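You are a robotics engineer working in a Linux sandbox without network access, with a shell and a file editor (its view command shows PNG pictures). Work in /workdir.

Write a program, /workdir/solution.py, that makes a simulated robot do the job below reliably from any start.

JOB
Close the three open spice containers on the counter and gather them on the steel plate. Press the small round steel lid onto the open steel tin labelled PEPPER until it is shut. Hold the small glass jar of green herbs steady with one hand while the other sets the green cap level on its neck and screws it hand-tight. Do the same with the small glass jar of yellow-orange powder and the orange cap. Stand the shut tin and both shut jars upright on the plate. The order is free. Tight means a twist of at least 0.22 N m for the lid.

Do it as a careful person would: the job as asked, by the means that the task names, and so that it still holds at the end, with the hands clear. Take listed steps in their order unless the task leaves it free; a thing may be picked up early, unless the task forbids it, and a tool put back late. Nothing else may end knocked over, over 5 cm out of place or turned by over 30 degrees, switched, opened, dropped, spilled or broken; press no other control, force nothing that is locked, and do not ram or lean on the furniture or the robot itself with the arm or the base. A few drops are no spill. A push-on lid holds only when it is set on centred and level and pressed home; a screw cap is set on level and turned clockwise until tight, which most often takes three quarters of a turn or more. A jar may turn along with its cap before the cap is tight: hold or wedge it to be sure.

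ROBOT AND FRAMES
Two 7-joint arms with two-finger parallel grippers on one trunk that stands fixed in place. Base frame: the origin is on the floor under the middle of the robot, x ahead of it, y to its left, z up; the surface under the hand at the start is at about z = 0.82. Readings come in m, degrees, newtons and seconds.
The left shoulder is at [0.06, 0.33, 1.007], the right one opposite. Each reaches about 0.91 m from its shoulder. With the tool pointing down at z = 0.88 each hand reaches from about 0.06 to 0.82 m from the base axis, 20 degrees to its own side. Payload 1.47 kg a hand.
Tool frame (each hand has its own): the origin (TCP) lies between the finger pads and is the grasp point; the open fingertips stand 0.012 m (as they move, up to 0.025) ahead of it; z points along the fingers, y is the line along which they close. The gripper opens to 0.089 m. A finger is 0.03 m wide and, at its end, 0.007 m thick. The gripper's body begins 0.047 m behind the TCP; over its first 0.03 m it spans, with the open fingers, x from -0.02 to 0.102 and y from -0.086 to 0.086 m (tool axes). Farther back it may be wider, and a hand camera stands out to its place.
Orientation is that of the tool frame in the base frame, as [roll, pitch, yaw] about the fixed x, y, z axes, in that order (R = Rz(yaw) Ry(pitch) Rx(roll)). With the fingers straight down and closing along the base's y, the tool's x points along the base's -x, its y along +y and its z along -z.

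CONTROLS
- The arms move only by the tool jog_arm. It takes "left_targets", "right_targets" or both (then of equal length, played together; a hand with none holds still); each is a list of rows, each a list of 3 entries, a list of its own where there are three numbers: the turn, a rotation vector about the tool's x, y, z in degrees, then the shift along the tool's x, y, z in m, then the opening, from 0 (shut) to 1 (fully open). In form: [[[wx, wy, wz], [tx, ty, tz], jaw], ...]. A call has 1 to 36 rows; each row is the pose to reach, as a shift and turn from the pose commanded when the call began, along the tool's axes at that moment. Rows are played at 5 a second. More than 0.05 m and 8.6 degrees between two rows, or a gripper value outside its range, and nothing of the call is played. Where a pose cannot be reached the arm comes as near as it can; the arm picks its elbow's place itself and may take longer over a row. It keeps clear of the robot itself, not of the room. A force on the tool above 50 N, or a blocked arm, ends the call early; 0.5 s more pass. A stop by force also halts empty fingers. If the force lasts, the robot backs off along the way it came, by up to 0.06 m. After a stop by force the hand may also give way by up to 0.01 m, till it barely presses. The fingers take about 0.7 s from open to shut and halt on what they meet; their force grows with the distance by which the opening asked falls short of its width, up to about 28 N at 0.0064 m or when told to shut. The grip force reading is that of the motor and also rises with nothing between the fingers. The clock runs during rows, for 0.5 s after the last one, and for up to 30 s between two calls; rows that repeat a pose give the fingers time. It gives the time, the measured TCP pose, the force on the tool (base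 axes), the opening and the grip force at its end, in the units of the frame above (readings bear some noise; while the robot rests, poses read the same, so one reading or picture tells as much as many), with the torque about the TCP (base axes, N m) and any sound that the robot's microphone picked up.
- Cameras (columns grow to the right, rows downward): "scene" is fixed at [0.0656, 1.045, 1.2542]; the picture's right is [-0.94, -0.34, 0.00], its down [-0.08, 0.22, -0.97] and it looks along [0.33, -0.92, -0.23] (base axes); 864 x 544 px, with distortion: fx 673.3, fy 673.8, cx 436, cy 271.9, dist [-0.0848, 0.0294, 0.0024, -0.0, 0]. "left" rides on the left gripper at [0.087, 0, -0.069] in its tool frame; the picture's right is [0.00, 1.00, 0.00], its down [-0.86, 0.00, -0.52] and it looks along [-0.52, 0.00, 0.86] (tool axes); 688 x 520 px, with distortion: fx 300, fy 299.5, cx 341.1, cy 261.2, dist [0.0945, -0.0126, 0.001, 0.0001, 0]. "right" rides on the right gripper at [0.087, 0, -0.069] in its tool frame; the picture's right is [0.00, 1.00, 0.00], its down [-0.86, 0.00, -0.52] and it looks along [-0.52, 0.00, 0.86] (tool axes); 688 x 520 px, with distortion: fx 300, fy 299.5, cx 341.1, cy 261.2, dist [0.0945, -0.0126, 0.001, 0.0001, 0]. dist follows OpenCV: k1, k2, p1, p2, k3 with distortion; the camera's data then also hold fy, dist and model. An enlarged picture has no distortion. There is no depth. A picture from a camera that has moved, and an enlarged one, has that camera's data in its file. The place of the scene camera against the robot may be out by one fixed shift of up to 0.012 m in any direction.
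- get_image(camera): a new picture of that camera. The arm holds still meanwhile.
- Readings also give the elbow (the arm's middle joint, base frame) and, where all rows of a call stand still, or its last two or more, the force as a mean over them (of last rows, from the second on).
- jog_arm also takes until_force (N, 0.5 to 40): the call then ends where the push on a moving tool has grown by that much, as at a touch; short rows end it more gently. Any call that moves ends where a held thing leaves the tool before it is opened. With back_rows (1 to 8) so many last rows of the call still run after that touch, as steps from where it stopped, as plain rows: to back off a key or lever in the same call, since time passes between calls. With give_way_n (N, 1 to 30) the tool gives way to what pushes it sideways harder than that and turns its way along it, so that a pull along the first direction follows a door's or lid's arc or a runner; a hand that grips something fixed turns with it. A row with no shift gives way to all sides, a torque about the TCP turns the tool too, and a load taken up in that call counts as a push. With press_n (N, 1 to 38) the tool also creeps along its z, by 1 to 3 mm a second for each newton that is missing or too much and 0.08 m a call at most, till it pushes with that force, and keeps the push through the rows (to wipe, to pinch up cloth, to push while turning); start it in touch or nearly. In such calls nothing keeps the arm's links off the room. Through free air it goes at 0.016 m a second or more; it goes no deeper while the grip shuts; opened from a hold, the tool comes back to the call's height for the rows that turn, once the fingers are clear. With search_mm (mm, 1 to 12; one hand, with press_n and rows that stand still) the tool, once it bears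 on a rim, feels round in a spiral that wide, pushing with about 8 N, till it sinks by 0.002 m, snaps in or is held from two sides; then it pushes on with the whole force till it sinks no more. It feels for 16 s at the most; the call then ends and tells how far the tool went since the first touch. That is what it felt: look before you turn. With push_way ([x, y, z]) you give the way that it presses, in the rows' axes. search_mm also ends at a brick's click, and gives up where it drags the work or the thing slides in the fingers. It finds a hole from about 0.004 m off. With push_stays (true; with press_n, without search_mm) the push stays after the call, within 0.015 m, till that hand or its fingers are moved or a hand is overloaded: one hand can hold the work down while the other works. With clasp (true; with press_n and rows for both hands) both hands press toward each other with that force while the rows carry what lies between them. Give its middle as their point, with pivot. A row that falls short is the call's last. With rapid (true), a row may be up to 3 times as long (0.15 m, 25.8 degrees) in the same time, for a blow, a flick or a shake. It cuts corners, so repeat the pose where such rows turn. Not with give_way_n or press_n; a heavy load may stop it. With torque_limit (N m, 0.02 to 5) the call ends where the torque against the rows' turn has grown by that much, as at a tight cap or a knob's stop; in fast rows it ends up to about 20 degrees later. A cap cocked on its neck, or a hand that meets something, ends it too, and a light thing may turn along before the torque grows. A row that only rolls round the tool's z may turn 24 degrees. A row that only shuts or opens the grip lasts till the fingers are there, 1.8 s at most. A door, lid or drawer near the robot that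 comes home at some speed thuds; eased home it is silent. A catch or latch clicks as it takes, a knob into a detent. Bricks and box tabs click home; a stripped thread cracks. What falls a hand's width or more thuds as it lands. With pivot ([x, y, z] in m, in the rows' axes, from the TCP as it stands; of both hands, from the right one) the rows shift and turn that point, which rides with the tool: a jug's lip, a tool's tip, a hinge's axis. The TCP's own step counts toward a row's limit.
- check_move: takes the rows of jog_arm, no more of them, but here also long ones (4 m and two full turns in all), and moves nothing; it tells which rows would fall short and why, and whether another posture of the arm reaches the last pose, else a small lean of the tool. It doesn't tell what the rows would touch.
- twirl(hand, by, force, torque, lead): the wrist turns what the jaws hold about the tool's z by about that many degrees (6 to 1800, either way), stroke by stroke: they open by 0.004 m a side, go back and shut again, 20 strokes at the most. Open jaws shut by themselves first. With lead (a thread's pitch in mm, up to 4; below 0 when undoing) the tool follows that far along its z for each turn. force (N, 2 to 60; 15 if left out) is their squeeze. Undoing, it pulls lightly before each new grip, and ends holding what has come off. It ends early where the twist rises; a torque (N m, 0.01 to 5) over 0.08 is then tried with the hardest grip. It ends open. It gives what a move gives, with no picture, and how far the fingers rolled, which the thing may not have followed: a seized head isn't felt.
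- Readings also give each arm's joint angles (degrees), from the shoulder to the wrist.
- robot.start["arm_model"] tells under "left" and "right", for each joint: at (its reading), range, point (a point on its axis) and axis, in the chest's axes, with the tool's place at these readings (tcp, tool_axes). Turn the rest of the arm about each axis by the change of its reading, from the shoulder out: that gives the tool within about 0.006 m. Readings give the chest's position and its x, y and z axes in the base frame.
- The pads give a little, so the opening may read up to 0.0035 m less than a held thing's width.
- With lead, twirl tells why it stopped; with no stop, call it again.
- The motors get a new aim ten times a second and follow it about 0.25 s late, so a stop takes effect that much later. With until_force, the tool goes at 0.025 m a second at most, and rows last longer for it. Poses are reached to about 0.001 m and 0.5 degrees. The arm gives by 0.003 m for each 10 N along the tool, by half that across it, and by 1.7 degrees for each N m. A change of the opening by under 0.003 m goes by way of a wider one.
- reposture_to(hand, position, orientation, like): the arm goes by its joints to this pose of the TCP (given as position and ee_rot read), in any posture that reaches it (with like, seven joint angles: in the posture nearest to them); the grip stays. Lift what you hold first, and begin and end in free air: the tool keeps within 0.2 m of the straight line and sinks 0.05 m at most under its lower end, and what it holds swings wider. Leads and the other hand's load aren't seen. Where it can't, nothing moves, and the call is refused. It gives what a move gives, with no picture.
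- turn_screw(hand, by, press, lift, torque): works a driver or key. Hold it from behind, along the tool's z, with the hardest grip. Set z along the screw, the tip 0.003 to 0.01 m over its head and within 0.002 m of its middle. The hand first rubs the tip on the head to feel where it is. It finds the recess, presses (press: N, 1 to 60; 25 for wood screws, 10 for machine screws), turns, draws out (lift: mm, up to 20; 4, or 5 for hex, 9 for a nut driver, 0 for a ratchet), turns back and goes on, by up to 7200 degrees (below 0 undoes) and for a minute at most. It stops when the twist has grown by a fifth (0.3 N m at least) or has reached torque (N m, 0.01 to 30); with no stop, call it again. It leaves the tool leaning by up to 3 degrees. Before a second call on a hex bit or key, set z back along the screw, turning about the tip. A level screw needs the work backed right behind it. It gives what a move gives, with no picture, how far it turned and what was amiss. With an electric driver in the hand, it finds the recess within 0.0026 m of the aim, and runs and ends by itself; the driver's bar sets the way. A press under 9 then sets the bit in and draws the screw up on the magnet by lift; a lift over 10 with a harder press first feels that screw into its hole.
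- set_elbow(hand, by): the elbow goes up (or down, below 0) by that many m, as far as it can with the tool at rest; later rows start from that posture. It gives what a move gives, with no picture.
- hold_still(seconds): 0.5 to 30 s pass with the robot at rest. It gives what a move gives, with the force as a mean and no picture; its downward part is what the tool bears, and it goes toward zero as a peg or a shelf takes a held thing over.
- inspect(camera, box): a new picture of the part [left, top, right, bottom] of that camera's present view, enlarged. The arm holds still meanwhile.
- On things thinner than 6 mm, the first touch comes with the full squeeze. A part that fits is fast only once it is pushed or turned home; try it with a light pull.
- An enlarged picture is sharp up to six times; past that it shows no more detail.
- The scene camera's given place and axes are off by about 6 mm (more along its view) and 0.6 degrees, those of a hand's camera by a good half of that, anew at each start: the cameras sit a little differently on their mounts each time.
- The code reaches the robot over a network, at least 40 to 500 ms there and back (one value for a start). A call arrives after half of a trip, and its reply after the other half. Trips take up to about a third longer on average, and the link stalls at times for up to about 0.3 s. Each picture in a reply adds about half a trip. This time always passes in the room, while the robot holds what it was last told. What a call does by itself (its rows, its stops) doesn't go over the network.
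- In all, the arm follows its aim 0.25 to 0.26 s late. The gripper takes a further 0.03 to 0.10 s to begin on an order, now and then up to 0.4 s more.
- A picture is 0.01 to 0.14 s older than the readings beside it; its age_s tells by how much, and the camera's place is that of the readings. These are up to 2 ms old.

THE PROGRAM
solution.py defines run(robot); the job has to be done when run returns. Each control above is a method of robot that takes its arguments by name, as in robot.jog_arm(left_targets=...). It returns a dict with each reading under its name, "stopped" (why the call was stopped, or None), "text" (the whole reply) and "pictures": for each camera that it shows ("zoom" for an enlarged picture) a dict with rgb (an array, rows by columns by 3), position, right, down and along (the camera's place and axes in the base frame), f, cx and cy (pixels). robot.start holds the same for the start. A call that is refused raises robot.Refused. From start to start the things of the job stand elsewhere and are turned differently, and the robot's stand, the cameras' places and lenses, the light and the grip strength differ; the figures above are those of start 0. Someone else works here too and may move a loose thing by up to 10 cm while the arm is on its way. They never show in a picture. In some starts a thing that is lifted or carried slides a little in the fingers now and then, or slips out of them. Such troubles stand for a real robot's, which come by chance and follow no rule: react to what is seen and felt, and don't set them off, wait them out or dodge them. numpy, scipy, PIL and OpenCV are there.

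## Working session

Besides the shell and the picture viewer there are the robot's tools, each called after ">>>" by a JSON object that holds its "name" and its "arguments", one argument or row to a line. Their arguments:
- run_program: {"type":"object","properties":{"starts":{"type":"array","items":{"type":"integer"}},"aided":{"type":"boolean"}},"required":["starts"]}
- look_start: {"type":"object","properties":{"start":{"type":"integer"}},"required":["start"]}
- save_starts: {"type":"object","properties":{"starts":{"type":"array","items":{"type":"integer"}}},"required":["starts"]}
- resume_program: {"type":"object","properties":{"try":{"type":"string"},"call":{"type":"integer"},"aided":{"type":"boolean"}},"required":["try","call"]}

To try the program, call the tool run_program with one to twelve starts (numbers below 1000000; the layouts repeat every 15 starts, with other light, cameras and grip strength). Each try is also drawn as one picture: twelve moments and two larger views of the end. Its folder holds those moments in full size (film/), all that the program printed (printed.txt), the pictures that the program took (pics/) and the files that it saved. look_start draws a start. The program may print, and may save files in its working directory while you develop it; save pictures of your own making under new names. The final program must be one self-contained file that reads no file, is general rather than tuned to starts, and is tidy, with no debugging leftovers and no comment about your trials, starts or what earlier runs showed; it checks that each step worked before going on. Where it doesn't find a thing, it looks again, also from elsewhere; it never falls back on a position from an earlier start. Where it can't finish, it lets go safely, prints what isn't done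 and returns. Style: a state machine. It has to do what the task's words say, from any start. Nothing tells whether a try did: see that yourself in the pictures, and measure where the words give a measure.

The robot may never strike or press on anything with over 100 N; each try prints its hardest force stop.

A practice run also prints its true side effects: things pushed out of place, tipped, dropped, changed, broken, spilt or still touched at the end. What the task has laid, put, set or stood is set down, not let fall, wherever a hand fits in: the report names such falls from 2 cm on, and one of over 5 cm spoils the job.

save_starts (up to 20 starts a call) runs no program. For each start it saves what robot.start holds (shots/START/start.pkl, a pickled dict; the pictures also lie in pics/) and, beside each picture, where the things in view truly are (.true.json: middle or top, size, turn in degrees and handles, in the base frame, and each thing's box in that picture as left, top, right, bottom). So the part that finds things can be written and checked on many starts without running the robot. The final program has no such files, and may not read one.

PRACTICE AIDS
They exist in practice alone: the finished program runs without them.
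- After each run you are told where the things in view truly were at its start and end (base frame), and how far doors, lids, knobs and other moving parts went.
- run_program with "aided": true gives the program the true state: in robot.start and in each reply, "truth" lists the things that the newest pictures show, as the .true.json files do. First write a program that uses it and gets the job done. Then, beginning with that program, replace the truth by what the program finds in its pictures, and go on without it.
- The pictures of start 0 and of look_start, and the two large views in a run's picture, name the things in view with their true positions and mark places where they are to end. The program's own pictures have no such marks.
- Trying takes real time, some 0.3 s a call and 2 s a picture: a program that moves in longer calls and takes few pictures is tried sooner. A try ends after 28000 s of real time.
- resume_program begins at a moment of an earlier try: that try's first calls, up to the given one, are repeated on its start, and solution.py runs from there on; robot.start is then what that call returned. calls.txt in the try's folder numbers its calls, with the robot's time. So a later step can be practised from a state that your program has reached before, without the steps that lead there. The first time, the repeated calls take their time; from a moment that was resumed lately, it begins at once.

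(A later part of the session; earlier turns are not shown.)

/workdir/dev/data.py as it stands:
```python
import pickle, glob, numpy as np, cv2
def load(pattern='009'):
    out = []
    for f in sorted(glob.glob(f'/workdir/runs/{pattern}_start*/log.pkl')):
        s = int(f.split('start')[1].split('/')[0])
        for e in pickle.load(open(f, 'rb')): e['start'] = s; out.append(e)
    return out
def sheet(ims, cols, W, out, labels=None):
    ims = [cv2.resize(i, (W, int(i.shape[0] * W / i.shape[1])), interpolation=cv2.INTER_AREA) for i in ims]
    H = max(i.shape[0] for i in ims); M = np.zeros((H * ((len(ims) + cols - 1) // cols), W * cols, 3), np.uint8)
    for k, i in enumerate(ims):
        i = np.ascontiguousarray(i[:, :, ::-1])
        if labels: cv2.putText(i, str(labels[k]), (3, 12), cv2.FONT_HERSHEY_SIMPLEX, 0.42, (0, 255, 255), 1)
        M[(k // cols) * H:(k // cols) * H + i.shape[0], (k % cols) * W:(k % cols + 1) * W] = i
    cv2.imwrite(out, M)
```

```bash
cd /workdir/dev; cat p4_job.py
```

```text
# ---------------------------------------------------------------- the job

VANTAGES = ((0.46, 0.19, 1.20, 0.0), (0.46, 0.38, 1.18, -10.0), (0.54, 0.13, 1.12, -15.0), (0.36, 0.15, 1.22, 20.0))
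PARKING = (0.36, 0.50, 1.15, 15.0)              # x, y, z and azimuth of the left hand; the right one mirrors them
SURVEY_DIP = 65.0
CAMERA = np.array([0.087, 0.0, -0.069])
CAMERA_AXES = np.array([[0.0, 1.0, 0.0], [-0.8564, 0.0, -0.5163], [-0.5163, 0.0, 0.8564]]).T
HOOK_DIP = 82.0
THREAD_PITCH = 0.004
TIGHT, TIGHT_ENOUGH = 0.33, 0.25                # twist aimed for, and the least that will do where the grip slips first
MOST_TROUBLES = 14


class State(Enum):
    SURVEY = auto()
    CALIBRATE = auto()
    CHOOSE = auto()
    MAKE_ROOM = auto()
    FETCH = auto()
    HOLD = auto()
    SET_LID = auto()
    PRESS = auto()
    SET_CAP = auto()
    SCREW = auto()
    GATHER = auto()
    REVIEW = auto()
    RECOVER = auto()
    DONE = auto()


class Job:
    """The state machine. Each state is the method of its name, which gives the next state or raises Trouble."""

    def __init__(self, robot):
        self.link = Link(robot)
        self.arms = {side: Arm(self.link, side) for side in SHOULDER}
        self.layout = Layout()
        self.containers = [self.layout[name] for name in COVERS]
        self.first_views = [WideView(robot.start["pictures"][side]) for side in SHOULDER]
        self.container = None                   # the one being worked on
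        self.worker = None                      # the arm that closes it
        self.hold_azimuth = None                # set while the left arm is in its level posture
        self.troubles = 0

    def run(self):
        state = State.SURVEY
        while state is not State.DONE:
            try:
                state = getattr(self, state.name.lower())()
            except Trouble as trouble:
                print(f"{state.name}: {trouble}")
                self.troubles += 1
                state = State.RECOVER if self.troubles <= MOST_TROUBLES + 2 else State.DONE
        self.report()

    def report(self):
        for container in self.containers:
            if not container.shut:
                print(f"Not done: the {container.name} is not shut.")
            if container.floor == COUNTER:
                print(f"Not done: the {container.name} is not on the plate.")

    # ------------------------------------------------------------ states

    def survey(self):
        """Find every thing in wide views, from more places if one doesn't show."""
        views, self.first_views = self.first_views, []
        for vantage in VANTAGES:
            for arm in self.arms.values():
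                self.stand_by(arm, vantage, SURVEY_DIP)
            views += [self.wide_view(arm) for arm in self.arms.values()]
            missing = self.identify(views)
            if not missing:
                break
        else:
            raise Trouble(f"cannot see the {' or the '.join(missing)}")
        if self.layout.area is None:
            self.layout.area = ConvexHull([thing.xy for thing in self.layout.loose]).equations
        return State.CALIBRATE

    def calibrate(self):
        """Learn how each hand's camera sits, from two looks at one thing with the hand turned in between."""
        for side, arm in self.arms.items():
            if arm.mount is not None:
                continue
            thing = min((self.layout[name] for name in COVERS.values() if self.layout[name] in self.layout.loose),
                        key=lambda cover: distance(cover.xy, SHOULDER[side]))
            self.make_way(arm)
            shots = []
            for roll in (60.0, -60.0):
                self.locate(arm, thing, radial(side, thing.xy) + roll)
                shots.append((self.close_picture(arm, thing), arm.axes, thing.xy))
            mount = np.zeros(3)
            for _ in range(2):
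                (first, first_rise, _), (second, second_rise, _) = (
                    fit_standing(View(picture, axes @ mount), thing.shape, at(xy, thing.floor)) for picture, axes, xy in shots)
                mount[:2] += np.linalg.solve((shots[0][1] - shots[1][1])[:2, :2], second - first)
                mount[2] += (first_rise + second_rise) / 2
            if np.abs(mount[:2]).max() > 0.011:
                raise Trouble(f"the {thing.name} moved between two looks")
            arm.mount = mount
        return State.CHOOSE

    def choose(self):
        pending = [container for container in self.containers if container.floor == COUNTER]
        if not pending:
            return State.REVIEW
        self.container = container = pending[0]
        if not self.layout.workable(container):
            return State.MAKE_ROOM
        if container.shut:
            return State.GATHER
        self.worker = self.arms[self.layout.closing_side(container)]
        self.make_way(self.worker)
        if not container.cover:
            return State.FETCH
        return State.PRESS if container.name == "tin" else State.HOLD

    def make_room(self):
        """Move the container, or else a thing near it, to where the work on it becomes possible."""
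        movable = [thing for thing in self.layout.loose if thing.name != "plate" and thing.floor == COUNTER]
        for thing in sorted(movable, key=lambda thing: distance(thing.xy, self.container.xy)):
            place = self.layout.better_place(thing, self.container)
            if place is not None:
                self.shift(thing, lambda: at(place, COUNTER))
                return State.CHOOSE
        self.containers.append(self.containers.pop(self.containers.index(self.container)))
        raise Trouble(f"there is no room to work on the {self.container.name}")

    def fetch(self):
        """Pick up the container's lid or cap."""
        cover = self.layout[COVERS[self.container.name]]
        self.pick(self.worker, cover, self.grip_azimuth(self.worker, cover))
        return State.SET_LID if self.container.name == "tin" else State.HOLD

    def hold(self):
        """Take hold of the jar from the side with the left hand, while the right one watches from above."""
        jar, holder, worker = self.container, self.arms["left"], self.worker
        azimuth = self.layout.hold(jar)
        if azimuth is None:
            raise Trouble(f"there is no room to hold the {jar.name}")
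        first, _ = stroke(jar.xy, azimuth)
        worker.fly(at(jar.xy + 0.17 * heading(azimuth), TRAVEL_HEIGHT), first)
        ready, aimed_at = hold_position(jar.xy, azimuth, HOLD_RUN), jar.xy
        self.hold_azimuth = azimuth
        holder.set_opening(FULL_OPENING)
        holder.repose(ready + 0.12 * UP, azimuth, HOLD_DIP, level_posture(jar.xy))
        holder.go(ready, step=0.02, until_force=6.0)
        self.locate(worker, jar, first)
        if distance(jar.xy, aimed_at) > 0.015:
            raise Trouble(f"the {jar.name} has been moved")
        holder.go(hold_position(jar.xy, azimuth), step=0.02, until_force=4.0)
        if abs(holder.set_opening(0.0) - 2 * jar.shape.radius) > 0.004:
            raise Trouble(f"the left hand has no hold of the {jar.name}")
        self.locate(worker, jar, first)
        if not jar.cover:
            return State.SET_CAP
        worker.set_opening(jar.opening)
        self.reach_down(worker, at(jar.xy, jar.face[1] + jar.cover.shape.grip + 0.003))
        return State.SCREW

    def set_lid(self):
        """Set the lid on the tin. It is a close fit: its back edge is hooked over the rim and drawn snug, and then
        it is levelled; where it jams, it is twisted a little for the next try."""
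        tin, arm, lid = self.container, self.worker, self.worker.load
        azimuth = self.grip_azimuth(arm, tin)
        self.locate(arm, tin, azimuth)
        self.check_load(arm)

        def position(middle, back_edge, dip):
            return at(middle, back_edge + tin.radius * math.cos(math.radians(dip))) - tool_axes(azimuth, dip) @ arm.load_foot

        middle, draw = tin.xy - 0.005 * heading(azimuth), 0.007
        arm.go(at(position(middle, 0.0, HOOK_DIP), arm.aim[2]), dip=HOOK_DIP)
        arm.go(position(middle, tin.top + 0.01, HOOK_DIP), step=0.02)
        if not arm.lower(arm.aim[2] - 0.03, force=2.0, step=0.002):
            raise Trouble("the lid did not meet the tin")
        back_edge = arm.aim[2] - position(middle, 0.0, HOOK_DIP)[2] + 0.0025
        for _ in range(17):
            middle = middle + draw * heading(azimuth)
            arm.move(position(middle, back_edge, HOOK_DIP), azimuth, HOOK_DIP, step=0.002, turn=3.0)
            level = position(middle + 0.002 * heading(azimuth), back_edge, DOWN)
            arm.move(level, dip=DOWN, turn=1.0, until_force=3.0)
            on = arm.dip > DOWN - 1.5 and arm.lower(level[2] - 0.014, force=3.0, step=0.002) and arm.aim[2] < level[2] - 0.0035
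            middle, draw = (arm.aim + arm.aim_axes @ arm.load_foot)[:2], 0.0015
            if on:
                tin.cover, tin.xy, arm.load = lid, middle, None
                arm.set_opening(FULL_OPENING)
                return State.PRESS
            azimuth -= 4.0
        raise Trouble("the lid does not go onto the tin")

    def set_cap(self):
        """Set the cap level on the held jar's neck, feeling for the fit if it lands on the rim."""
        jar, arm, cap = self.container, self.worker, self.worker.load
        self.check_load(arm)
        seated = at(jar.xy, jar.floor + cap.shape.seat + 0.003) - arm.aim_axes @ arm.load_foot
        arm.go(at(seated, arm.aim[2]))
        arm.go(seated + 0.022 * UP, step=0.02, rest=1)
        on = arm.lower(seated[2] - 0.012, force=2.5, step=0.002)
        if on and arm.position[2] > seated[2] + 0.003:
            on = "sank" in (arm.move(press_n=8.0, search_mm=4.0, rest=3)["stopped"] or "")
        if not on:
            raise Trouble(f"the {cap.name} did not go onto the {jar.name}")
        jar.cover, arm.load = cap, None
        return State.SCREW

    def press(self):
        """Press the lid home with the fingertips."""
        tin, arm = self.container, self.worker
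        self.locate(arm, tin, self.grip_azimuth(arm, tin))
        arm.set_opening(0.027)
        home = tin.top + tip_length(0.027)
        arm.go(at(tin.xy, arm.aim[2]))
        arm.go(at(tin.xy, home + 0.015))
        if not arm.lower(home - 0.004, step=0.002):
            raise Trouble("the fingertips did not meet the lid")
        for force in (20.0, 30.0):
            snapped = "snap" in arm.move(press_n=force, rest=6)["text"]
            if snapped:
                break
        tin.shut = snapped or arm.position[2] < home + 0.001
        arm.go(at(arm.aim, TRAVEL_HEIGHT))
        if not tin.shut:
            raise Trouble("the lid did not go home")
        return State.CHOOSE

    def screw(self):
        """Turn the cap clockwise, stroke by stroke, until both wrists feel it tight."""
        jar, arm = self.container, self.worker
        first, last = stroke(jar.xy, self.hold_azimuth)
        position, turned, twists = at(jar.xy, jar.face[1] + jar.cover.shape.grip + 0.0025), 0.0, [0.0]
        while not jar.shut:
            arm.set_opening(jar.opening)
            arm.go(position, first, rest=1)
            idle = self.twist()
            if abs(arm.set_opening(0.0) - 2 * jar.cover.shape.radius) > 0.004:
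                raise Trouble(f"the right hand has no hold of the {jar.cover.name}")
            azimuth = first
            while not jar.shut and (azimuth > last or (twists[-1] > 0.1 and azimuth > last - 10.0)):
                step = 4.0 if twists[-1] > 0.08 else min(12.0, max(azimuth - last, 4.0))
                azimuth, turned = azimuth - step, turned + step
                position[2] = max(position[2] - THREAD_PITCH * step / 360.0, jar.face[1] + jar.cover.shape.grip)
                arm.move(position, azimuth, turn=12.0, rest=2)
                twists.append(self.twist() - idle)
                jar.shut = min(twists[-2:]) > TIGHT or (len(twists) > 6 and np.median(twists[-6:]) > TIGHT_ENOUGH < min(twists[-2:]))
            if turned > 720.0:
                raise Trouble(f"the {jar.cover.name} does not get tight")
        arm.set_opening(jar.opening)
        self.withdraw()
        return State.CHOOSE

    def gather(self):
        """Stand the shut container on the plate."""
        plate, arm = self.layout["plate"], self.arms["left"]
        self.make_way(arm)
        self.locate(arm, plate, radial("left", plate.xy), LEANING)
        self.shift(self.container, lambda: self.layout.slot(self.container))
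        return State.SURVEY

    def review(self):
        """Look at the plate and at each container on it."""
        plate, arm = self.layout["plate"], self.arms["left"]
        self.make_way(arm)
        self.locate(arm, plate, radial("left", plate.xy), LEANING)
        for container in self.containers:
            if distance(container.xy, plate.xy) + container.shape.radius > 0.088:
                container.floor = COUNTER
                raise Trouble(f"the {container.name} is not on the plate's floor")
        self.stand_by(arm, PARKING)
        return State.DONE

    def recover(self):
        """Put down what is carried, let go, get the hands clear, and begin again from what can be seen."""
        for arm in self.arms.values():
            arm.resync()
            if arm.load and arm.read("gripper_width") < 2 * arm.load.radius - 0.008:
                arm.load = None
        self.withdraw()
        for arm in self.arms.values():
            if arm.load:
                self.put_aside(arm)
        for arm in self.arms.values():
            self.stand_by(arm, PARKING)
        return State.SURVEY if self.troubles <= MOST_TROUBLES else State.DONE

    # ------------------------------------------------------------ looking

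    def shift_of(self, arm):
        return 0.0 if arm.mount is None else arm.axes @ arm.mount

    def wide_view(self, arm):
        return WideView(self.link.call("get_image", camera=arm.side)["pictures"][arm.side], self.shift_of(arm))

    def identify(self, views):
        """Update the places of the things from wide views; gives the names of those that don't show."""
        found, missing = [], []
        for thing in self.layout.loose:
            if thing.floor != COUNTER:
                found.append(thing)
                continue
            options = [(score - 0.12 * sum(distance(xy, miss) < 0.02 for miss in thing.misses), xy)
                       for score, xy in candidates(views, *thing.face)
                       if all(distance(xy, other.xy) > thing.radius + other.radius - 0.005 for other in found)]
            score, xy = max(options, key=lambda option: option[0], default=(0.0, None))
            if score > 0.36:
                thing.xy = xy
                found.append(thing)
            else:
                missing.append(thing.name)
        return missing

    def zoom(self, arm, point, half):
        """An enlarged picture of what lies within about `half` of a point."""
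        local = CAMERA_AXES.T @ (arm.axes.T @ (point - arm.position) - CAMERA)
        middle = np.array([343.0, 260.0]) + 300.0 * local[:2] / local[2]
        span = 300.0 * half / local[2] * np.array([1.32, 1.0])
        box = np.clip([middle - span, middle + span], 0, (688, 520)).astype(int)
        return self.link.call("inspect", camera=arm.side, box=box.ravel().tolist())["pictures"]["zoom"]

    def close_picture(self, arm, thing):
        return self.zoom(arm, at(thing.xy, thing.top), 1.2 * thing.radius + 0.02)

    def locate(self, arm, thing, azimuth, dip=DOWN):
        """Measure a thing's place from close by."""
        name, foot = thing.face
        for _ in range(3):
            arm.fly(look_position(thing, thing.xy, azimuth, dip), azimuth, dip)
            view = View(self.close_picture(arm, thing), self.shift_of(arm))
            xy, rise, shown = fit_standing(view, SHAPES[name], at(thing.xy, foot), on_jar=name.endswith("cap") and thing.cover is not None)
            if shown < 0.45 or abs(rise) > 0.025:
                break
            off, thing.xy = distance(xy, thing.xy), xy
            if off < 0.012:
                return
        thing.misses.append(thing.xy)
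        raise Trouble(f"the {thing.name} is not where it was seen")

    def check_load(self, arm):
        if abs(arm.read("gripper_width") - 2 * arm.load.radius) > 0.005:
            raise Trouble(f"the {arm.load.name} is not in the fingers")

    def twist(self):
        """The twist between the two hands about the vertical."""
        return (self.arms["right"].read("ft_torque")[2] - self.arms["left"].read("ft_torque")[2]) / 2

    # ------------------------------------------------------------ handling

    def stand_by(self, arm, pose, dip=DOWN):
        """Bring an empty hand to a pose high over its own side, in the arm's usual posture."""
        x, y, z, azimuth = np.array(pose) * (1.0, OUTWARD[arm.side], 1.0, OUTWARD[arm.side])
        if np.linalg.norm(arm.aim - (x, y, z)) > 0.01:
            if arm.aim[2] < TRAVEL_HEIGHT + 0.04:
                arm.move(at(arm.aim, TRAVEL_HEIGHT + 0.05))
            arm.opening = FULL_OPENING
            arm.repose(np.array([x, y, z]), azimuth, dip, upright_posture(arm.side, (x, y)))
            arm.set_opening(FULL_OPENING)

    def make_way(self, arm):
        self.stand_by(self.arms["left" if arm.side == "right" else "right"], PARKING)

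    def withdraw(self):
        """Open the hands that carry nothing and take them up, the level one backward first."""
        for arm in reversed(self.arms.values()):
            level = arm.dip < 45.0
            if not arm.load:
                arm.set_opening(FULL_OPENING if level else max(arm.opening, arm.read("gripper_width") + 0.016))
            if level:
                arm.move(arm.aim - HOLD_RUN * arm.aim_axes[:, 2], step=0.02)
                arm.move(at(arm.aim, TRAVEL_HEIGHT + 0.05))
                self.stand_by(arm, PARKING)
            elif arm.aim[2] < TRAVEL_HEIGHT and not (arm.load and arm.load.name in COVERS):
                arm.move(at(arm.aim, TRAVEL_HEIGHT + 0.03), step=0.03)
            if not level and self.hold_azimuth is not None:
                arm.move(at(arm.aim[:2] + 0.12 * heading(self.hold_azimuth), TRAVEL_HEIGHT + 0.05))
        self.hold_azimuth = None

    def grip_azimuth(self, arm, thing):
        grip = self.layout.grip(arm.side, thing)
        if not grip:
            raise Trouble(f"there is no room for the hand at the {thing.name}")
        return grip[1]

    def reach_down(self, arm, position):
        """Take the open hand over a place and down to it; a touch on the way is trouble."""
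        arm.go(at(position, arm.aim[2]))
        if arm.aim[2] > COUNTER + 0.14:
            arm.go(at(position, COUNTER + 0.14))
        arm.go(position, step=0.005, until_force=4.0)

    def pick(self, arm, thing, azimuth, dip=DOWN):
        """Grip a thing from above."""
        arm.set_opening(thing.opening)
        self.locate(arm, thing, azimuth, dip)
        foot = at(thing.xy, thing.floor)
        self.reach_down(arm, foot + thing.shape.grip * UP)
        if abs(arm.set_opening(0.0) - 2 * thing.radius) > 0.004:
            raise Trouble(f"the {thing.name} is not between the fingers")
        arm.load, arm.load_foot = thing, arm.axes.T @ (foot - arm.position)
        arm.load_foot[1] = 0.0
        arm.go(arm.aim + LIFT * UP, step=0.01)
        self.check_load(arm)

    def shift(self, thing, goal):
        """Carry a thing low over the counter and set it down. `goal` gives the place for its foot."""
        carry = self.layout.carry(thing, goal())
        if not carry:
            raise Trouble(f"neither hand can carry the {thing.name}")
        arm = self.arms[carry.side]
        self.make_way(arm)
        self.pick(arm, thing, carry.first, carry.dip)
        foot = goal()
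        by_way_of = self.layout.route(thing, carry, foot)
        if by_way_of is None:
            arm.fly(at(foot, TRAVEL_HEIGHT + 0.02), carry.last, carry.dip)
        else:
            height = foot[2] + thing.shape.grip + LIFT
            arm.go(at(by_way_of, height), carry.last, step=0.02)
            arm.go(at(foot, height), step=0.02)
        self.set_down(arm, foot)

    def set_down(self, arm, foot):
        """Lower what a hand carries until it stands, and let go of it."""
        thing = arm.load
        self.check_load(arm)
        position = foot - arm.aim_axes @ arm.load_foot
        arm.go(at(position, arm.aim[2]), step=0.02)
        if arm.aim[2] > position[2] + 0.03:
            arm.go(position + 0.025 * UP, step=0.005, until_force=4.0)
        if not arm.lower(position[2] - 0.008, force=3.0, step=0.003):
            raise Trouble(f"the {thing.name} found no footing")
        thing.xy, thing.floor, arm.load = (arm.position + arm.axes @ arm.load_foot)[:2], foot[2], None
        arm.set_opening(thing.opening)
        arm.go(at(arm.aim, TRAVEL_HEIGHT), step=0.03)

    def put_aside(self, arm):
        """Set what a hand carries down on a free part of the counter."""
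        thing = arm.load
        for xy in [thing.xy, *self.layout.free_places(thing)]:
            grip = self.layout.grip(arm.side, thing, at(xy, COUNTER), round(arm.dip))
            if grip:
                arm.fly(at(xy, TRAVEL_HEIGHT), grip[1], arm.dip)
                self.set_down(arm, at(xy, COUNTER))
                return


def run(robot):
    Job(robot).run()
```

```bash
cd /workdir/dev; cat hooks.py; cat logs.py
```

```text
# ================================================================ DEV HOOKS
import pickle as _pickle, time as _time, traceback as _tb
_LOG = []; _TRUTH = [None]
_NAMES = {'lid': 'pepper tin lid', 'tin': 'pepper tin', 'plate': 'steel dinner plate', 'cap': 'lid', 'jar': 'spice jar'}
def _true(name, near):
    T = [t for t in (_TRUTH[0] or []) if t['name'] == _NAMES[name.split()[-1]]]
    return min(T, key=lambda t: np.linalg.norm(np.array(t['centre'])[:len(near)] - near)) if T else None
_call = Link.call
_N = [0]; _F = open('trace.txt', 'w')
def _p(*a): print(*a, file=_F, flush=True)
def _call2(self, control, **kw):
    r = _call(self, control, **kw); _N[0] += 1
    if r.get('truth'): _TRUTH[0] = r['truth']
    extra = [l[:200] for l in r['text'].split('\n') if l.startswith(('heard', 'the left tool went', 'the right tool went'))]
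    if r.get('stopped') or extra:
        s = 'left' if 'left_targets' in kw or kw.get('hand') == 'left' else 'right'
        _p('     call', _N[0], control, s, r.get(s + '_position'), 'F', r.get(s + '_force'), 'w', r.get(s + '_gripper_width'), (r.get('stopped') or '')[:160], extra)
    for k, pic in r.get('pictures', {}).items():
        _LOG.append(dict(n=_N[0], key=k, side=kw.get('camera'), pic=pic, truth=r.get('truth'), tag=_TAG[0], readings={k: v for k, v in self.readings.items() if k not in ('pictures', 'arm_model', 'truth', 'text')}))
    return r
Link.call = _call2
_TAG = ['']
def _wrap_state(name):
    f = getattr(Job, name)
    def g(self):
        _p(f'{name.upper()} call {_N[0]} t {self.link.readings["time_s"]}', self.container.name if self.container else '')
        _TAG[0] = name
        try: return f(self)
        except Trouble as e:
            _p('  TROUBLE', e, 'call', _N[0], {s: (a.read('position'), a.read('joint angles')) for s, a in self.arms.items()}); raise
    setattr(Job, name, g)
for _s in State:
    if _s is not State.DONE: _wrap_state(_s.name.lower())
_fit = fit_standing; _LAST = [None]
def fit_standing(*a, **k):
    _LAST[0] = _fit(*a, **k); return _LAST[0]
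_locate = Job.locate
def _locate2(self, arm, thing, azimuth, dip=DOWN):
    _TAG[0] = 'locate ' + thing.name + ' / ' + thing.face[0]; before = thing.xy; _LAST[0] = None
    try: _locate(self, arm, thing, azimuth, dip)
    finally:
        if _LAST[0] is not None:
            xy, rise, shown = _LAST[0]; t = _true(thing.name, xy)
            _LOG[-1].update(guess=at(before, thing.face[1]), mount=arm.mount)
            _p(f'   locate call {_N[0]} {arm.side[0]} {thing.name}/{thing.face[0]} az {azimuth:.0f} dip {dip:.0f} xy {xy.round(4)} moved {distance(xy, before) * 1000:.1f} rise {rise * 1000:.1f} shown {shown:.2f}',
               t and f'ERR {((xy - t["centre"][:2]) * 1000).round(1)} z {t["centre"][2]} tilt {t.get("tilt")}')
Job.locate = _locate2
_check = Job.check_load
def _check2(self, arm):
    _TAG[0] = 'held ' + arm.load.name
    self.zoom(arm, arm.position + arm.axes @ arm.load_foot + (arm.load.top - arm.load.floor) * 0.7 * UP, 1.2 * arm.load.radius + 0.025)
    _LOG[-1].update(load_foot=arm.load_foot.copy(), mount=arm.mount, face=arm.load.face[0])
    mid = arm.position + arm.axes @ arm.load_foot + arm.load.shape.height / 2 * UP; t = _true(arm.load.name, mid)
    _p(f'   load call {_N[0]} {arm.load.name} w {arm.read("gripper_width")}', t and f'slid {(arm.axes.T @ (t["centre"] - mid) * 1000).round(1)} tilt {t.get("tilt")}')
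    _check(self, arm)
Job.check_load = _check2
_twist = Job.twist
def _twist2(self):
    v = _twist(self); a = self.arms['right']
    _F.write(f'[{a.azimuth:.0f} {v:.2f} {a.read("force")[2]:.0f}] '); return v
Job.twist = _twist2
_ident = Job.identify
def _ident2(self, views):
    m = _ident(self, views); _p('   identify', {t.name: None if t.xy is None else t.xy.round(3).tolist() for t in self.layout.loose}, m); return m
Job.identify = _ident2
def run(robot):
    job = Job(robot)
    try: job.run()
    except Exception: _p(_tb.format_exc()); print(_tb.format_exc()[-600:])
    _p('END t', job.link.readings['time_s'], 'calls', _N[0], 'troubles', job.troubles, {s: a.mount for s, a in job.arms.items()})
    print('troubles', job.troubles)
    for e in _LOG: e['pic'] = {k: (cv2.imencode('.jpg', v, [cv2.IMWRITE_JPEG_QUALITY, 96, cv2.IMWRITE_JPEG_SAMPLING_FACTOR, 0x111111])[1] if k == 'rgb' else v) for k, v in e['pic'].items()}
    _pickle.dump(_LOG, open('log.pkl', 'wb'))
import pickle, glob, json, os, numpy as np, cv2
from data import sheet
def load(pattern):
    out = []
    for f in sorted(glob.glob(f'/workdir/runs/{pattern}/log.pkl')):
        s = int(f.split('start')[1].split('/')[0])
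        for e in pickle.load(open(f, 'rb')):
            e['start'] = s; e['run'] = f.split('/')[-2]; out.append(e)
    return out
def pic(e):
    p = dict(e['pic']); p['rgb'] = cv2.imdecode(p['rgb'], 1); return p
```

```bash
cd /workdir/dev; cat x2.py; echo ------; cat x3.py; echo -----; cat t_plan.py; ls ../runs | tail -30; nproc; free -g
```

```text
def run(robot):
    link = Link(robot); a = Arm(link, "left")
    def truth():
        t = link.call("get_image", camera="left")["truth"]
        return {x["name"]: x for x in t if "pepper" in x["name"]}
    a.repose(np.array([0.46, 0.19, 1.2]), 0.0, 80.0, upright_posture("left", (0.46, 0.19)))
    T = truth()
    for name, z in (("pepper tin", 0.82 + 0.065), ("pepper tin lid", 0.82 + 0.018)):
        c = np.array(T[name]["centre"]); az0 = round(radial("left", c))
        a.set_opening(FULL_OPENING)
        a.fly(at(c, z), az0)
        for k in range(9):
            az = az0 - 5 * k
            a.go(at(c, z), az, rest=1)
            w = a.set_opening(0.0); w2 = a.move(rest=1)["left_gripper_width"]
            t = truth()[name]
            print(name, az, "meas az", round(bearing(a.axes[:, 1]) + 90, 1), "w", w, w2, "yaw", t["yaw"], "rel", round((az - t["yaw"]) % 30, 1), t["centre"], "t", link.readings["time_s"])
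            a.set_opening(FULL_OPENING)
------

def run(robot):
    link = Link(robot)
    for side, az in (("left", -10.0), ("right", 35.0)):
        a = Arm(link, side)
        if side == "left":
            b = Arm(link, "right"); b.repose(np.array([0.36, -0.5, 1.15]), -15, 90, upright_posture("right", (0.36, -0.5)))
        else:
            b = Arm(link, "left"); b.repose(np.array([0.36, 0.5, 1.15]), 15, 90, upright_posture("left", (0.36, 0.5)))
        for r in ((0.40, 0.46, 0.52, 0.57) if side == "left" else (0.43, 0.55)):
            xy = SHOULDER[side][:2] + r * heading(az)
            a.repose(at(xy, 1.05), az, 90, upright_posture(side, xy))
            a.go(at(xy, 0.975))
            for dip in (120, 30, 120, 90):
                t0 = link.readings["time_s"]
                rep = a.move(dip=dip, rest=1)
                print(side, r, dip, rep["stopped"], a.near_aim(0.0025, 1.0), a.read("position"), a.read("joint angles"), round(rep["time_s"] - t0, 1))
                if dip != 90:
                    rows = [[[0, 0, 0], (a.aim_axes.T @ (-0.13 * UP)).tolist(), 1.0]]
                    print("    ", link.call("check_move", **{side + "_targets": rows})["text"][:110].replace("\n", " "))
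-----
import time, sys
exec(''.join(open(f).read() for f in ('p1_motion.py', 'p2_vision.py', 'p2b_survey.py', 'p3_plan.py')))
import pickle
L = pickle.load(open('layouts.pkl', 'rb'))
def play(P, say=print):
    W = Layout()
    for n, xy in P.items(): W[n].xy = np.array(xy, float)
    pl = [t.xy for t in W.others()]; W.area = np.min(pl, 0), np.max(pl, 0)
    out = [' '.join((lambda t: 'NONE' if t is None else t[0][0] + f'{distance(t[1], W[n].xy):.2f}')(W.tipping_place(W[n])) for n in COVERS.values())]
    for step in range(14):
        pending = [W[n] for n in COVERS if not W.gathered(W[n])]
        if not pending: return True, out
        c = pending[0]
        if not W.workable(c):
            for t in [c] + [t for t in W.others() if t is not c and t.name != 'plate' and t.floor == COUNTER]:
                xy = W.better_place(t, c)
                if xy is not None:
                    k = W.carry(t, at(xy, COUNTER)); via = W.route(t, k, at(xy, COUNTER))
                    out.append(f'MOVE {t.name} {t.xy.round(2)}->{xy.round(2)} {k.side[0]}{k.dip:.0f} {"HIGH" if via is None else ""}'); t.xy = xy; break
            else: return False, out + ['stuck ' + c.name]
        elif not c.shut:
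            h = W.hold(c) if c.name != 'tin' else None
            g = W.grip(W.closing_side(c), W[COVERS[c.name]])
            out.append(f'{c.name[0]} close {g[0]*1000:.0f}' + (f' az {h:.0f} r {h - radial("left", c.xy):.0f}' if h else '')); c.cover = W[COVERS[c.name]]; c.shut = True
        else:
            s = W.slot(c); k = W.carry(c, s); via = W.route(c, k, s)
            out.append(f'{k.side[0]}{k.dip:.0f} ' + ('HIGH' if via is None else f'+{distance(c.xy, via) + distance(via, s) - distance(c.xy, s):.2f}')); c.xy = s[:2]; c.floor = PLATE_FLOOR
    return False, out
if __name__ == '__main__':
    for s in L:
        t0 = time.time(); ok, out = play(L[s]); print(s, ok, round(time.time() - t0, 1), ' | '.join(out))
007_start11
008_start11
009_start15
009_start16
009_start17
009_start18
009_start19
009_start20
009_start21
009_start22
011_start0
011_start3
012_start0
013_start0
014_start0
015_start0
015_start1
015_start11
015_start12
015_start13
015_start2
015_start4
015_start5
015_start6
015_start7
015_start8
015_start9
016_start4
016_start8
017_start0
2
               total        used        free      shared  buff/cache   available
Mem:               3           0           3           0           0           3
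Swap:              0           0           0
```

```bash
cd /workdir/runs; ls 015_start0; cat 015_start0/trace.txt | cut -c1-260 | head -120
```

```text
calls.txt
film
film.png
log.pkl
pics
printed.txt
solution.py
trace.txt
SURVEY call 0 t 0.0 
   identify {'plate': [0.689, 0.041], 'green jar': [0.432, -0.008], 'orange jar': [0.438, -0.295], 'tin': [0.427, 0.115], 'lid': [0.499, 0.268], 'green cap': [0.548, 0.028], 'orange cap': [0.576, -0.171]} []
CALIBRATE call 6 t 9.5 
   locate call 11 l lid/lid az 52 dip 90 xy [0.4986 0.2682] moved 0.6 rise 3.6 shown 1.00 ERR [-1.4 -1.8] z 0.827 tilt 0
   locate call 16 l lid/lid az -68 dip 90 xy [0.4993 0.2717] moved 3.5 rise 3.4 shown 1.00 ERR [-0.7  1.7] z 0.827 tilt 0
   locate call 23 r orange cap/orange cap az 77 dip 90 xy [ 0.5779 -0.1705] moved 2.4 rise -0.5 shown 0.83 ERR [-2.1 -0.5] z 0.829 tilt 0
   locate call 30 r orange cap/orange cap az -43 dip 90 xy [ 0.5811 -0.1691] moved 3.5 rise 0.1 shown 0.96 ERR [1.1 0.9] z 0.829 tilt 0
CHOOSE call 31 t 44.8 
FETCH call 34 t 49.6 tin
   locate call 38 l lid/lid az -8 dip 90 xy [0.4998 0.2697] moved 2.0 rise -0.1 shown 1.00 ERR [-0.2 -0.3] z 0.827 tilt 0
   load call 46 lid w 0.078 slid [ 0.7 -0.4  0.5] tilt 0
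SET_LID call 46 t 67.3 tin
   locate call 49 l tin/tin az -30 dip 90 xy [0.4287 0.1158] moved 1.8 rise -0.3 shown 0.95 ERR [-0.3 -0.2] z 0.857 tilt 0
   load call 50 lid w 0.078 slid [ 1.2 -0.3 -0.6] tilt 0
     call 53 jog_arm left [0.4215, 0.1209, 0.9137] F [-0.9, -0.3, -0.3] w 0.078 stopped in row 9 (left hand): the force on the tool changed by as much as was asked; the commanded pose now lies on the row's line, as far along as the tool got []
     call 55 jog_arm left [0.4296, 0.1157, 0.9138] F [0.5, 0.0, -0.3] w 0.078 stopped in row 7 (left hand): the force on the tool changed by as much as was asked; the commanded pose now lies on the row's line, as far along as the tool got []
     call 57 jog_arm left [0.4317, 0.1146, 0.9136] F [0.4, 0.4, 0.3] w 0.078 stopped in row 7 (left hand): the force on the tool changed by as much as was asked; the commanded pose now lies on the row's line, as far along as the tool got []
     call 59 jog_arm left [0.4329, 0.1132, 0.9135] F [-0.3, 0.4, 1.2] w 0.078 stopped in row 7 (left hand): the force on the tool changed by as much as was asked; the commanded pose now lies on the row's line, as far along as the tool got []
     call 62 jog_arm left [0.4367, 0.1102, 0.9041] F [-1.7, 0.0, 0.1] w 0.078 stopped in row 7 (left hand): the force on the tool changed by as much as was asked; the commanded pose now lies on the row's line, as far along as the tool got []
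PRESS call 63 t 91.7 tin
   locate call 66 l tin/lid az -30 dip 90 xy [0.4373 0.1089] moved 0.5 rise 0.4 shown 0.96 ERR [-0.7 -0.1] z 0.857 tilt 0
     call 73 jog_arm left [0.4363, 0.1089, 0.9248] F [0.9, 0.2, 1.2] w 0.0269 stopped in row 9 (left hand): the force on the tool changed by as much as was asked; the commanded pose now lies on the row's line, as far along as the tool got []
     call 74 jog_arm left [0.4372, 0.108, 0.9231] F [-5.0, 3.5, 17.4] w 0.0276  ['heard: snap']
CHOOSE call 77 t 107.7 tin
GATHER call 77 t 107.7 tin
   locate call 79 l plate/plate az -25 dip 68 xy [0.6905 0.0411] moved 2.0 rise 0.6 shown 1.00 ERR [-1.5  0.1] z 0.83 tilt 0
   locate call 84 l tin/lid az -30 dip 90 xy [0.4377 0.1086] moved 0.5 rise -0.1 shown 0.99 ERR [-0.3 -0.4] z 0.857 tilt 0
   load call 90 tin w 0.0784 slid [-0.2 -0.2 -0.7] tilt 0
   load call 95 tin w 0.0784 slid [ 0.3 -0.  -0.5] tilt 0
     call 98 jog_arm left [0.6899, 0.0785, 0.8887] F [-0.5, 0.0, 0.4] w 0.0784 stopped in row 11 (left hand): the force on the tool changed by as much as was asked; the commanded pose now lies on the row's line, as far along as the tool go []
SURVEY call 100 t 136.0 tin
   identify {'plate': [0.688, 0.041], 'green jar': [0.429, 0.005], 'orange jar': [0.442, -0.288], 'tin': [0.692, 0.077], 'green cap': [0.546, 0.029], 'orange cap': [0.577, -0.169]} []
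CALIBRATE call 107 t 142.3 tin
CHOOSE call 107 t 142.3 tin
FETCH call 109 t 148.1 green jar
   locate call 115 r green cap/green cap az -14 dip 90 xy [0.5498 0.0292] moved 3.6 rise -3.0 shown 1.00 ERR [-0.2 -0.8] z 0.829 tilt 0
   load call 123 green cap w 0.0388 slid [ 0.3  0.4 -0.5] tilt 0
HOLD call 123 t 167.2 green jar
   locate call 130 r green jar/green jar az -36 dip 90 xy [ 0.4336 -0.0054] moved 10.9 rise -2.0 shown 0.90 ERR [-0.4 -0.4] z 0.87 tilt 0
   locate call 134 r green jar/green jar az -36 dip 90 xy [ 0.4317 -0.0063] moved 2.1 rise -3.8 shown 0.57 ERR [-0.3 -0.3] z 0.87 tilt 0
SET_CAP call 134 t 188.7 green jar
   load call 135 green cap w 0.0385 slid [ 0.4 -0.4 -1.7] tilt 0
     call 138 jog_arm right [0.4317, -0.0058, 0.9335] F [-0.7, 0.4, 0.2] w 0.0385 stopped in row 15 (right hand): the force on the tool changed by as much as was asked; the commanded pose now lies on the row's line, as far along as the tool g []
SCREW call 138 t 195.5 green jar
[-36 0.01 1] [-48 0.02 1] [-60 0.00 -1] [-72 0.00 -1] [-84 0.04 -1] [-96 0.03 1] [-104 0.00 -1] [-36 0.01 0] [-48 -0.01 -1] [-60 -0.01 1] [-72 0.04 1] [-84 0.01 0] [-96 0.03 -1] [-104 0.01 -1] [-36 0.01 -0] [-48 0.01 0] [-60 -0.01 -0] [-72 0.02 -0] [-84 0.01 0
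GATHER call 186 t 261.9 green jar
   locate call 190 l plate/plate az -25 dip 68 xy [0.6898 0.0412] moved 1.8 rise 0.6 shown 0.97 ERR [-2.2  0.2] z 0.83 tilt 0
   locate call 195 l green jar/green cap az -42 dip 68 xy [ 0.4314 -0.0057] moved 0.7 rise -7.5 shown 0.92 ERR [-0.6  0.3] z 0.87 tilt 0
   load call 203 green jar w 0.0419 slid [0.8 0.4 0.1] tilt 0
   load call 208 green jar w 0.0419 slid [0.6 0.6 0.4] tilt 0
     call 211 jog_arm left [0.7287, 0.0079, 0.8969] F [1.3, 0.2, -0.1] w 0.0419 stopped in row 12 (left hand): the force on the tool changed by as much as was asked; the commanded pose now lies on the row's line, as far along as the tool go []
SURVEY call 215 t 301.0 green jar
   identify {'plate': [0.687, 0.041], 'green jar': [0.728, 0.01], 'orange jar': [0.441, -0.288], 'tin': [0.692, 0.077], 'orange cap': [0.577, -0.169]} []
CALIBRATE call 222 t 308.6 green jar
CHOOSE call 222 t 308.6 green jar
FETCH call 224 t 313.6 orange jar
   locate call 228 r orange cap/orange cap az 27 dip 90 xy [ 0.58   -0.1708] moved 3.2 rise -0.9 shown 0.99 ERR [ 0.  -0.8] z 0.829 tilt 0
   load call 237 orange cap w 0.0393 slid [ 0.6 -0.3 -0.5] tilt 1
HOLD call 237 t 331.4 orange jar
   locate call 244 r orange jar/orange jar az -53 dip 90 xy [ 0.4425 -0.2899] moved 2.6 rise -0.8 shown 0.91 ERR [-0.5 -0.9] z 0.87 tilt 0
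   locate call 248 r orange jar/orange jar az -53 dip 90 xy [ 0.4414 -0.2896] moved 1.1 rise -2.3 shown 0.81 ERR [-0.6 -0.6] z 0.87 tilt 0
SET_CAP call 248 t 353.6 orange jar
   load call 249 orange cap w 0.0393 slid [0.2 0.4 0.1] tilt 0
     call 252 jog_arm right [0.4414, -0.2899, 0.947] F [0.3, -0.1, 0.6] w 0.0393 stopped in row 8 (right hand): the force on the tool changed by as much as was asked; the commanded pose now lies on the row's line, as far along as the tool go []
     call 253 jog_arm right [0.4421, -0.2878, 0.9353] F [0.2, -0.5, -0.1] w 0.0393 stopped in row 4 (right hand): it sank and bears again, or is held from two sides; the commanded pose is now the measured one ['the right tool went since the first touch: [0.000
SCREW call 253 t 363.4 orange jar
[-53 0.01 0] [-65 0.04 1] [-77 0.01 3] [-89 0.01 0] [-101 0.03 1] [-113 0.03 -0] [-125 -0.02 -0] [-137 -0.01 -1] [-141 0.06 -0] [-53 0.03 -1] [-65 0.01 -0] [-77 0.01 0] [-89 0.05 -0] [-101 0.01 0] [-113 0.04 -0] [-125 -0.03 0] [-137 0.03 0] [-141 0.04 -0] [-53
GATHER call 298 t 425.4 orange jar
   locate call 302 l plate/plate az -25 dip 68 xy [0.6904 0.0416] moved 3.6 rise 1.1 shown 0.92 ERR [-1.6  0.6] z 0.83 tilt 0
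   locate call 307 r orange jar/orange cap az 6 dip 90 xy [ 0.4419 -0.2887] moved 1.0 rise -3.5 shown 0.87 ERR [-0.1  0.3] z 0.87 tilt 0
   load call 313 orange jar w 0.0422 slid [ 0.3  0.2 -0.3] tilt 0
   load call 316 orange jar w 0.0422 slid [ 0.4 -0.2  0.4] tilt 0
     call 319 jog_arm right [0.6532, 0.0108, 0.8972] F [0.2, -0.2, 1.2] w 0.0422 stopped in row 11 (right hand): the force on the tool changed by as much as was asked; the commanded pose now lies on the row's line, as far along as the tool g []
  TROUBLE the right hand falls short of its goal call 326 {'left': ([0.3603, 0.4999, 1.1499], [-26.2, -23.5, -2.5, 109.7, -0.8, 93.6, -13.3]), 'right': ([0.6502, 0.0094, 0.995], [26.4, 58.7, 16.0, 23.4, -13.6, 98.6, -6.9])}
RECOVER call 326 t 465.1 orange jar
SURVEY call 332 t 471.8 orange jar
   identify {'plate': [0.687, 0.04], 'green jar': [0.728, 0.01], 'orange jar': [0.653, 0.011], 'tin': [0.692, 0.077]} []
CALIBRATE call 338 t 476.2 orange jar
CHOOSE call 338 t 476.2 orange jar
REVIEW call 338 t 476.2 orange jar
   locate call 342 l plate/plate az -25 dip 68 xy [0.6907 0.0411] moved 3.6 rise 1.7 shown 0.92 ERR [-1.3  0.1] z 0.83 tilt 0
END t 485.4 calls 344 troubles 1 {'left': array([0.00145624, 0.00015495, 0.00330212]), 'right': array([ 0.00027964,  0.00209842, -0.00011934])}
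```

```bash
cd /workdir/runs; cat 016_start4/printed.txt | cut -c1-200 | head -40; cat 014_start0/printed.txt | cut -c1-220 | head -60
```

```text
pepper tin 2 meas az 2.2 w 0.0718 0.0718 yaw -148.0 rel 0.0 [0.585, 0.345, 0.857] t 13.0
pepper tin -3 meas az -3.1 w 0.0717 0.0717 yaw -148.0 rel 25.0 [0.585, 0.344, 0.858] t 18.0
pepper tin -8 meas az -7.9 w 0.0708 0.0708 yaw -148.0 rel 20.0 [0.585, 0.345, 0.857] t 23.2
pepper tin -13 meas az -12.9 w 0.0696 0.0696 yaw -148.0 rel 15.0 [0.585, 0.345, 0.857] t 28.1
pepper tin -18 meas az -18.0 w 0.0708 0.0708 yaw -148.0 rel 10.0 [0.585, 0.345, 0.857] t 33.3
pepper tin -23 meas az -22.8 w 0.0714 0.0714 yaw -148.0 rel 5.0 [0.585, 0.345, 0.857] t 38.5
pepper tin -28 meas az -28.0 w 0.072 0.072 yaw -148.0 rel 0.0 [0.585, 0.345, 0.858] t 43.7
pepper tin -33 meas az -33.1 w 0.0713 0.0713 yaw -148.0 rel 25.0 [0.585, 0.345, 0.857] t 48.9
pepper tin -38 meas az -37.9 w 0.0709 0.0709 yaw -148.0 rel 20.0 [0.585, 0.345, 0.857] t 54.2
pepper tin lid -1 meas az -1.1 w 0.0788 0.0788 yaw -90.0 rel 29.0 [0.45, 0.321, 0.827] t 64.9
pepper tin lid -6 meas az -5.9 w 0.0783 0.0783 yaw -90.0 rel 24.0 [0.45, 0.321, 0.827] t 69.8
pepper tin lid -11 meas az -10.9 w 0.0772 0.0772 yaw -89.0 rel 18.0 [0.45, 0.321, 0.827] t 75.0
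pepper tin lid -16 meas az -16.0 w 0.0769 0.0769 yaw -89.0 rel 13.0 [0.45, 0.321, 0.827] t 80.0
pepper tin lid -21 meas az -21.0 w 0.0779 0.0779 yaw -90.0 rel 9.0 [0.45, 0.321, 0.827] t 85.1
pepper tin lid -26 meas az -25.9 w 0.079 0.079 yaw -90.0 rel 4.0 [0.45, 0.321, 0.827] t 90.0
pepper tin lid -31 meas az -31.0 w 0.079 0.079 yaw -90.0 rel 29.0 [0.45, 0.321, 0.827] t 95.2
pepper tin lid -36 meas az -35.8 w 0.0783 0.0783 yaw -90.0 rel 24.0 [0.45, 0.321, 0.827] t 100.2
pepper tin lid -41 meas az -40.9 w 0.0774 0.0774 yaw -90.0 rel 19.0 [0.45, 0.321, 0.827] t 105.2
-16 rel 90.0 w 0.0782 depth 5.4  dip 90.0 F2 [0.0, 0.0, -1.2] [-0.01, 0.0, -0.01] 0.9105 lid [0.433, 0.115, 0.9] 0 tin [0.433, 0.115, 0.857] 0
    down True 0.9025
-20 rel 86.0 w 0.0782 depth 6.9 stopped in row 11  dip 87.2 F2 [0.5, -0.5, 0.0] [-0.02, -0.05, -0.01] 0.9119 lid [0.434, 0.114, 0.902] 3 tin [0.437, 0.113, 0.857] 0
-24 rel 83.0 w 0.0782 depth 6.5 stopped in row 7 ( dip 83.7 F2 [-0.8, -0.4, -0.3] [0.0, -0.02, 0.01] 0.9133 lid [0.437, 0.113, 0.903] 7 tin [0.44, 0.111, 0.857] 0
-28 rel 79.0 w 0.0782 depth 6.5 stopped in row 8 ( dip 84.4 F2 [-0.3, -0.5, -0.2] [0.02, 0.02, -0.01] 0.9132 lid [0.441, 0.111, 0.903] 5 tin [0.443, 0.11, 0.857] 0
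-32 rel 76.0 w 0.0782 depth 6.1 stopped in row 9 ( dip 85.3 F2 [0.2, 0.5, -0.1] [-0.01, -0.02, 0.0] 0.9129 lid [0.443, 0.109, 0.903] 4 tin [0.445, 0.108, 0.857] 0
-36 rel 72.0 w 0.0782 depth 6.0 stopped in row 8 ( dip 84.8 F2 [-0.1, -0.8, -0.3] [-0.02, 0.01, 0.03] 0.9134 lid [0.447, 0.107, 0.903] 4 tin [0.449, 0.106, 0.857] 0
-40 rel 67.0 w 0.0782 depth 5.9 stopped in row 10  dip 87.1 F2 [-0.3, 0.0, 0.2] [-0.01, 0.0, 0.01] 0.9124 lid [0.451, 0.105, 0.902] 1 tin [0.452, 0.104, 0.857] 0
-44 rel 60.0 w 0.0782 depth 6.1  dip 90.1 F2 [0.1, 0.0, -0.7] [0.0, 0.01, 0.03] 0.9083 lid [0.455, 0.101, 0.898] 2 tin [0.454, 0.102, 0.857] 0
    down True 0.9025
```

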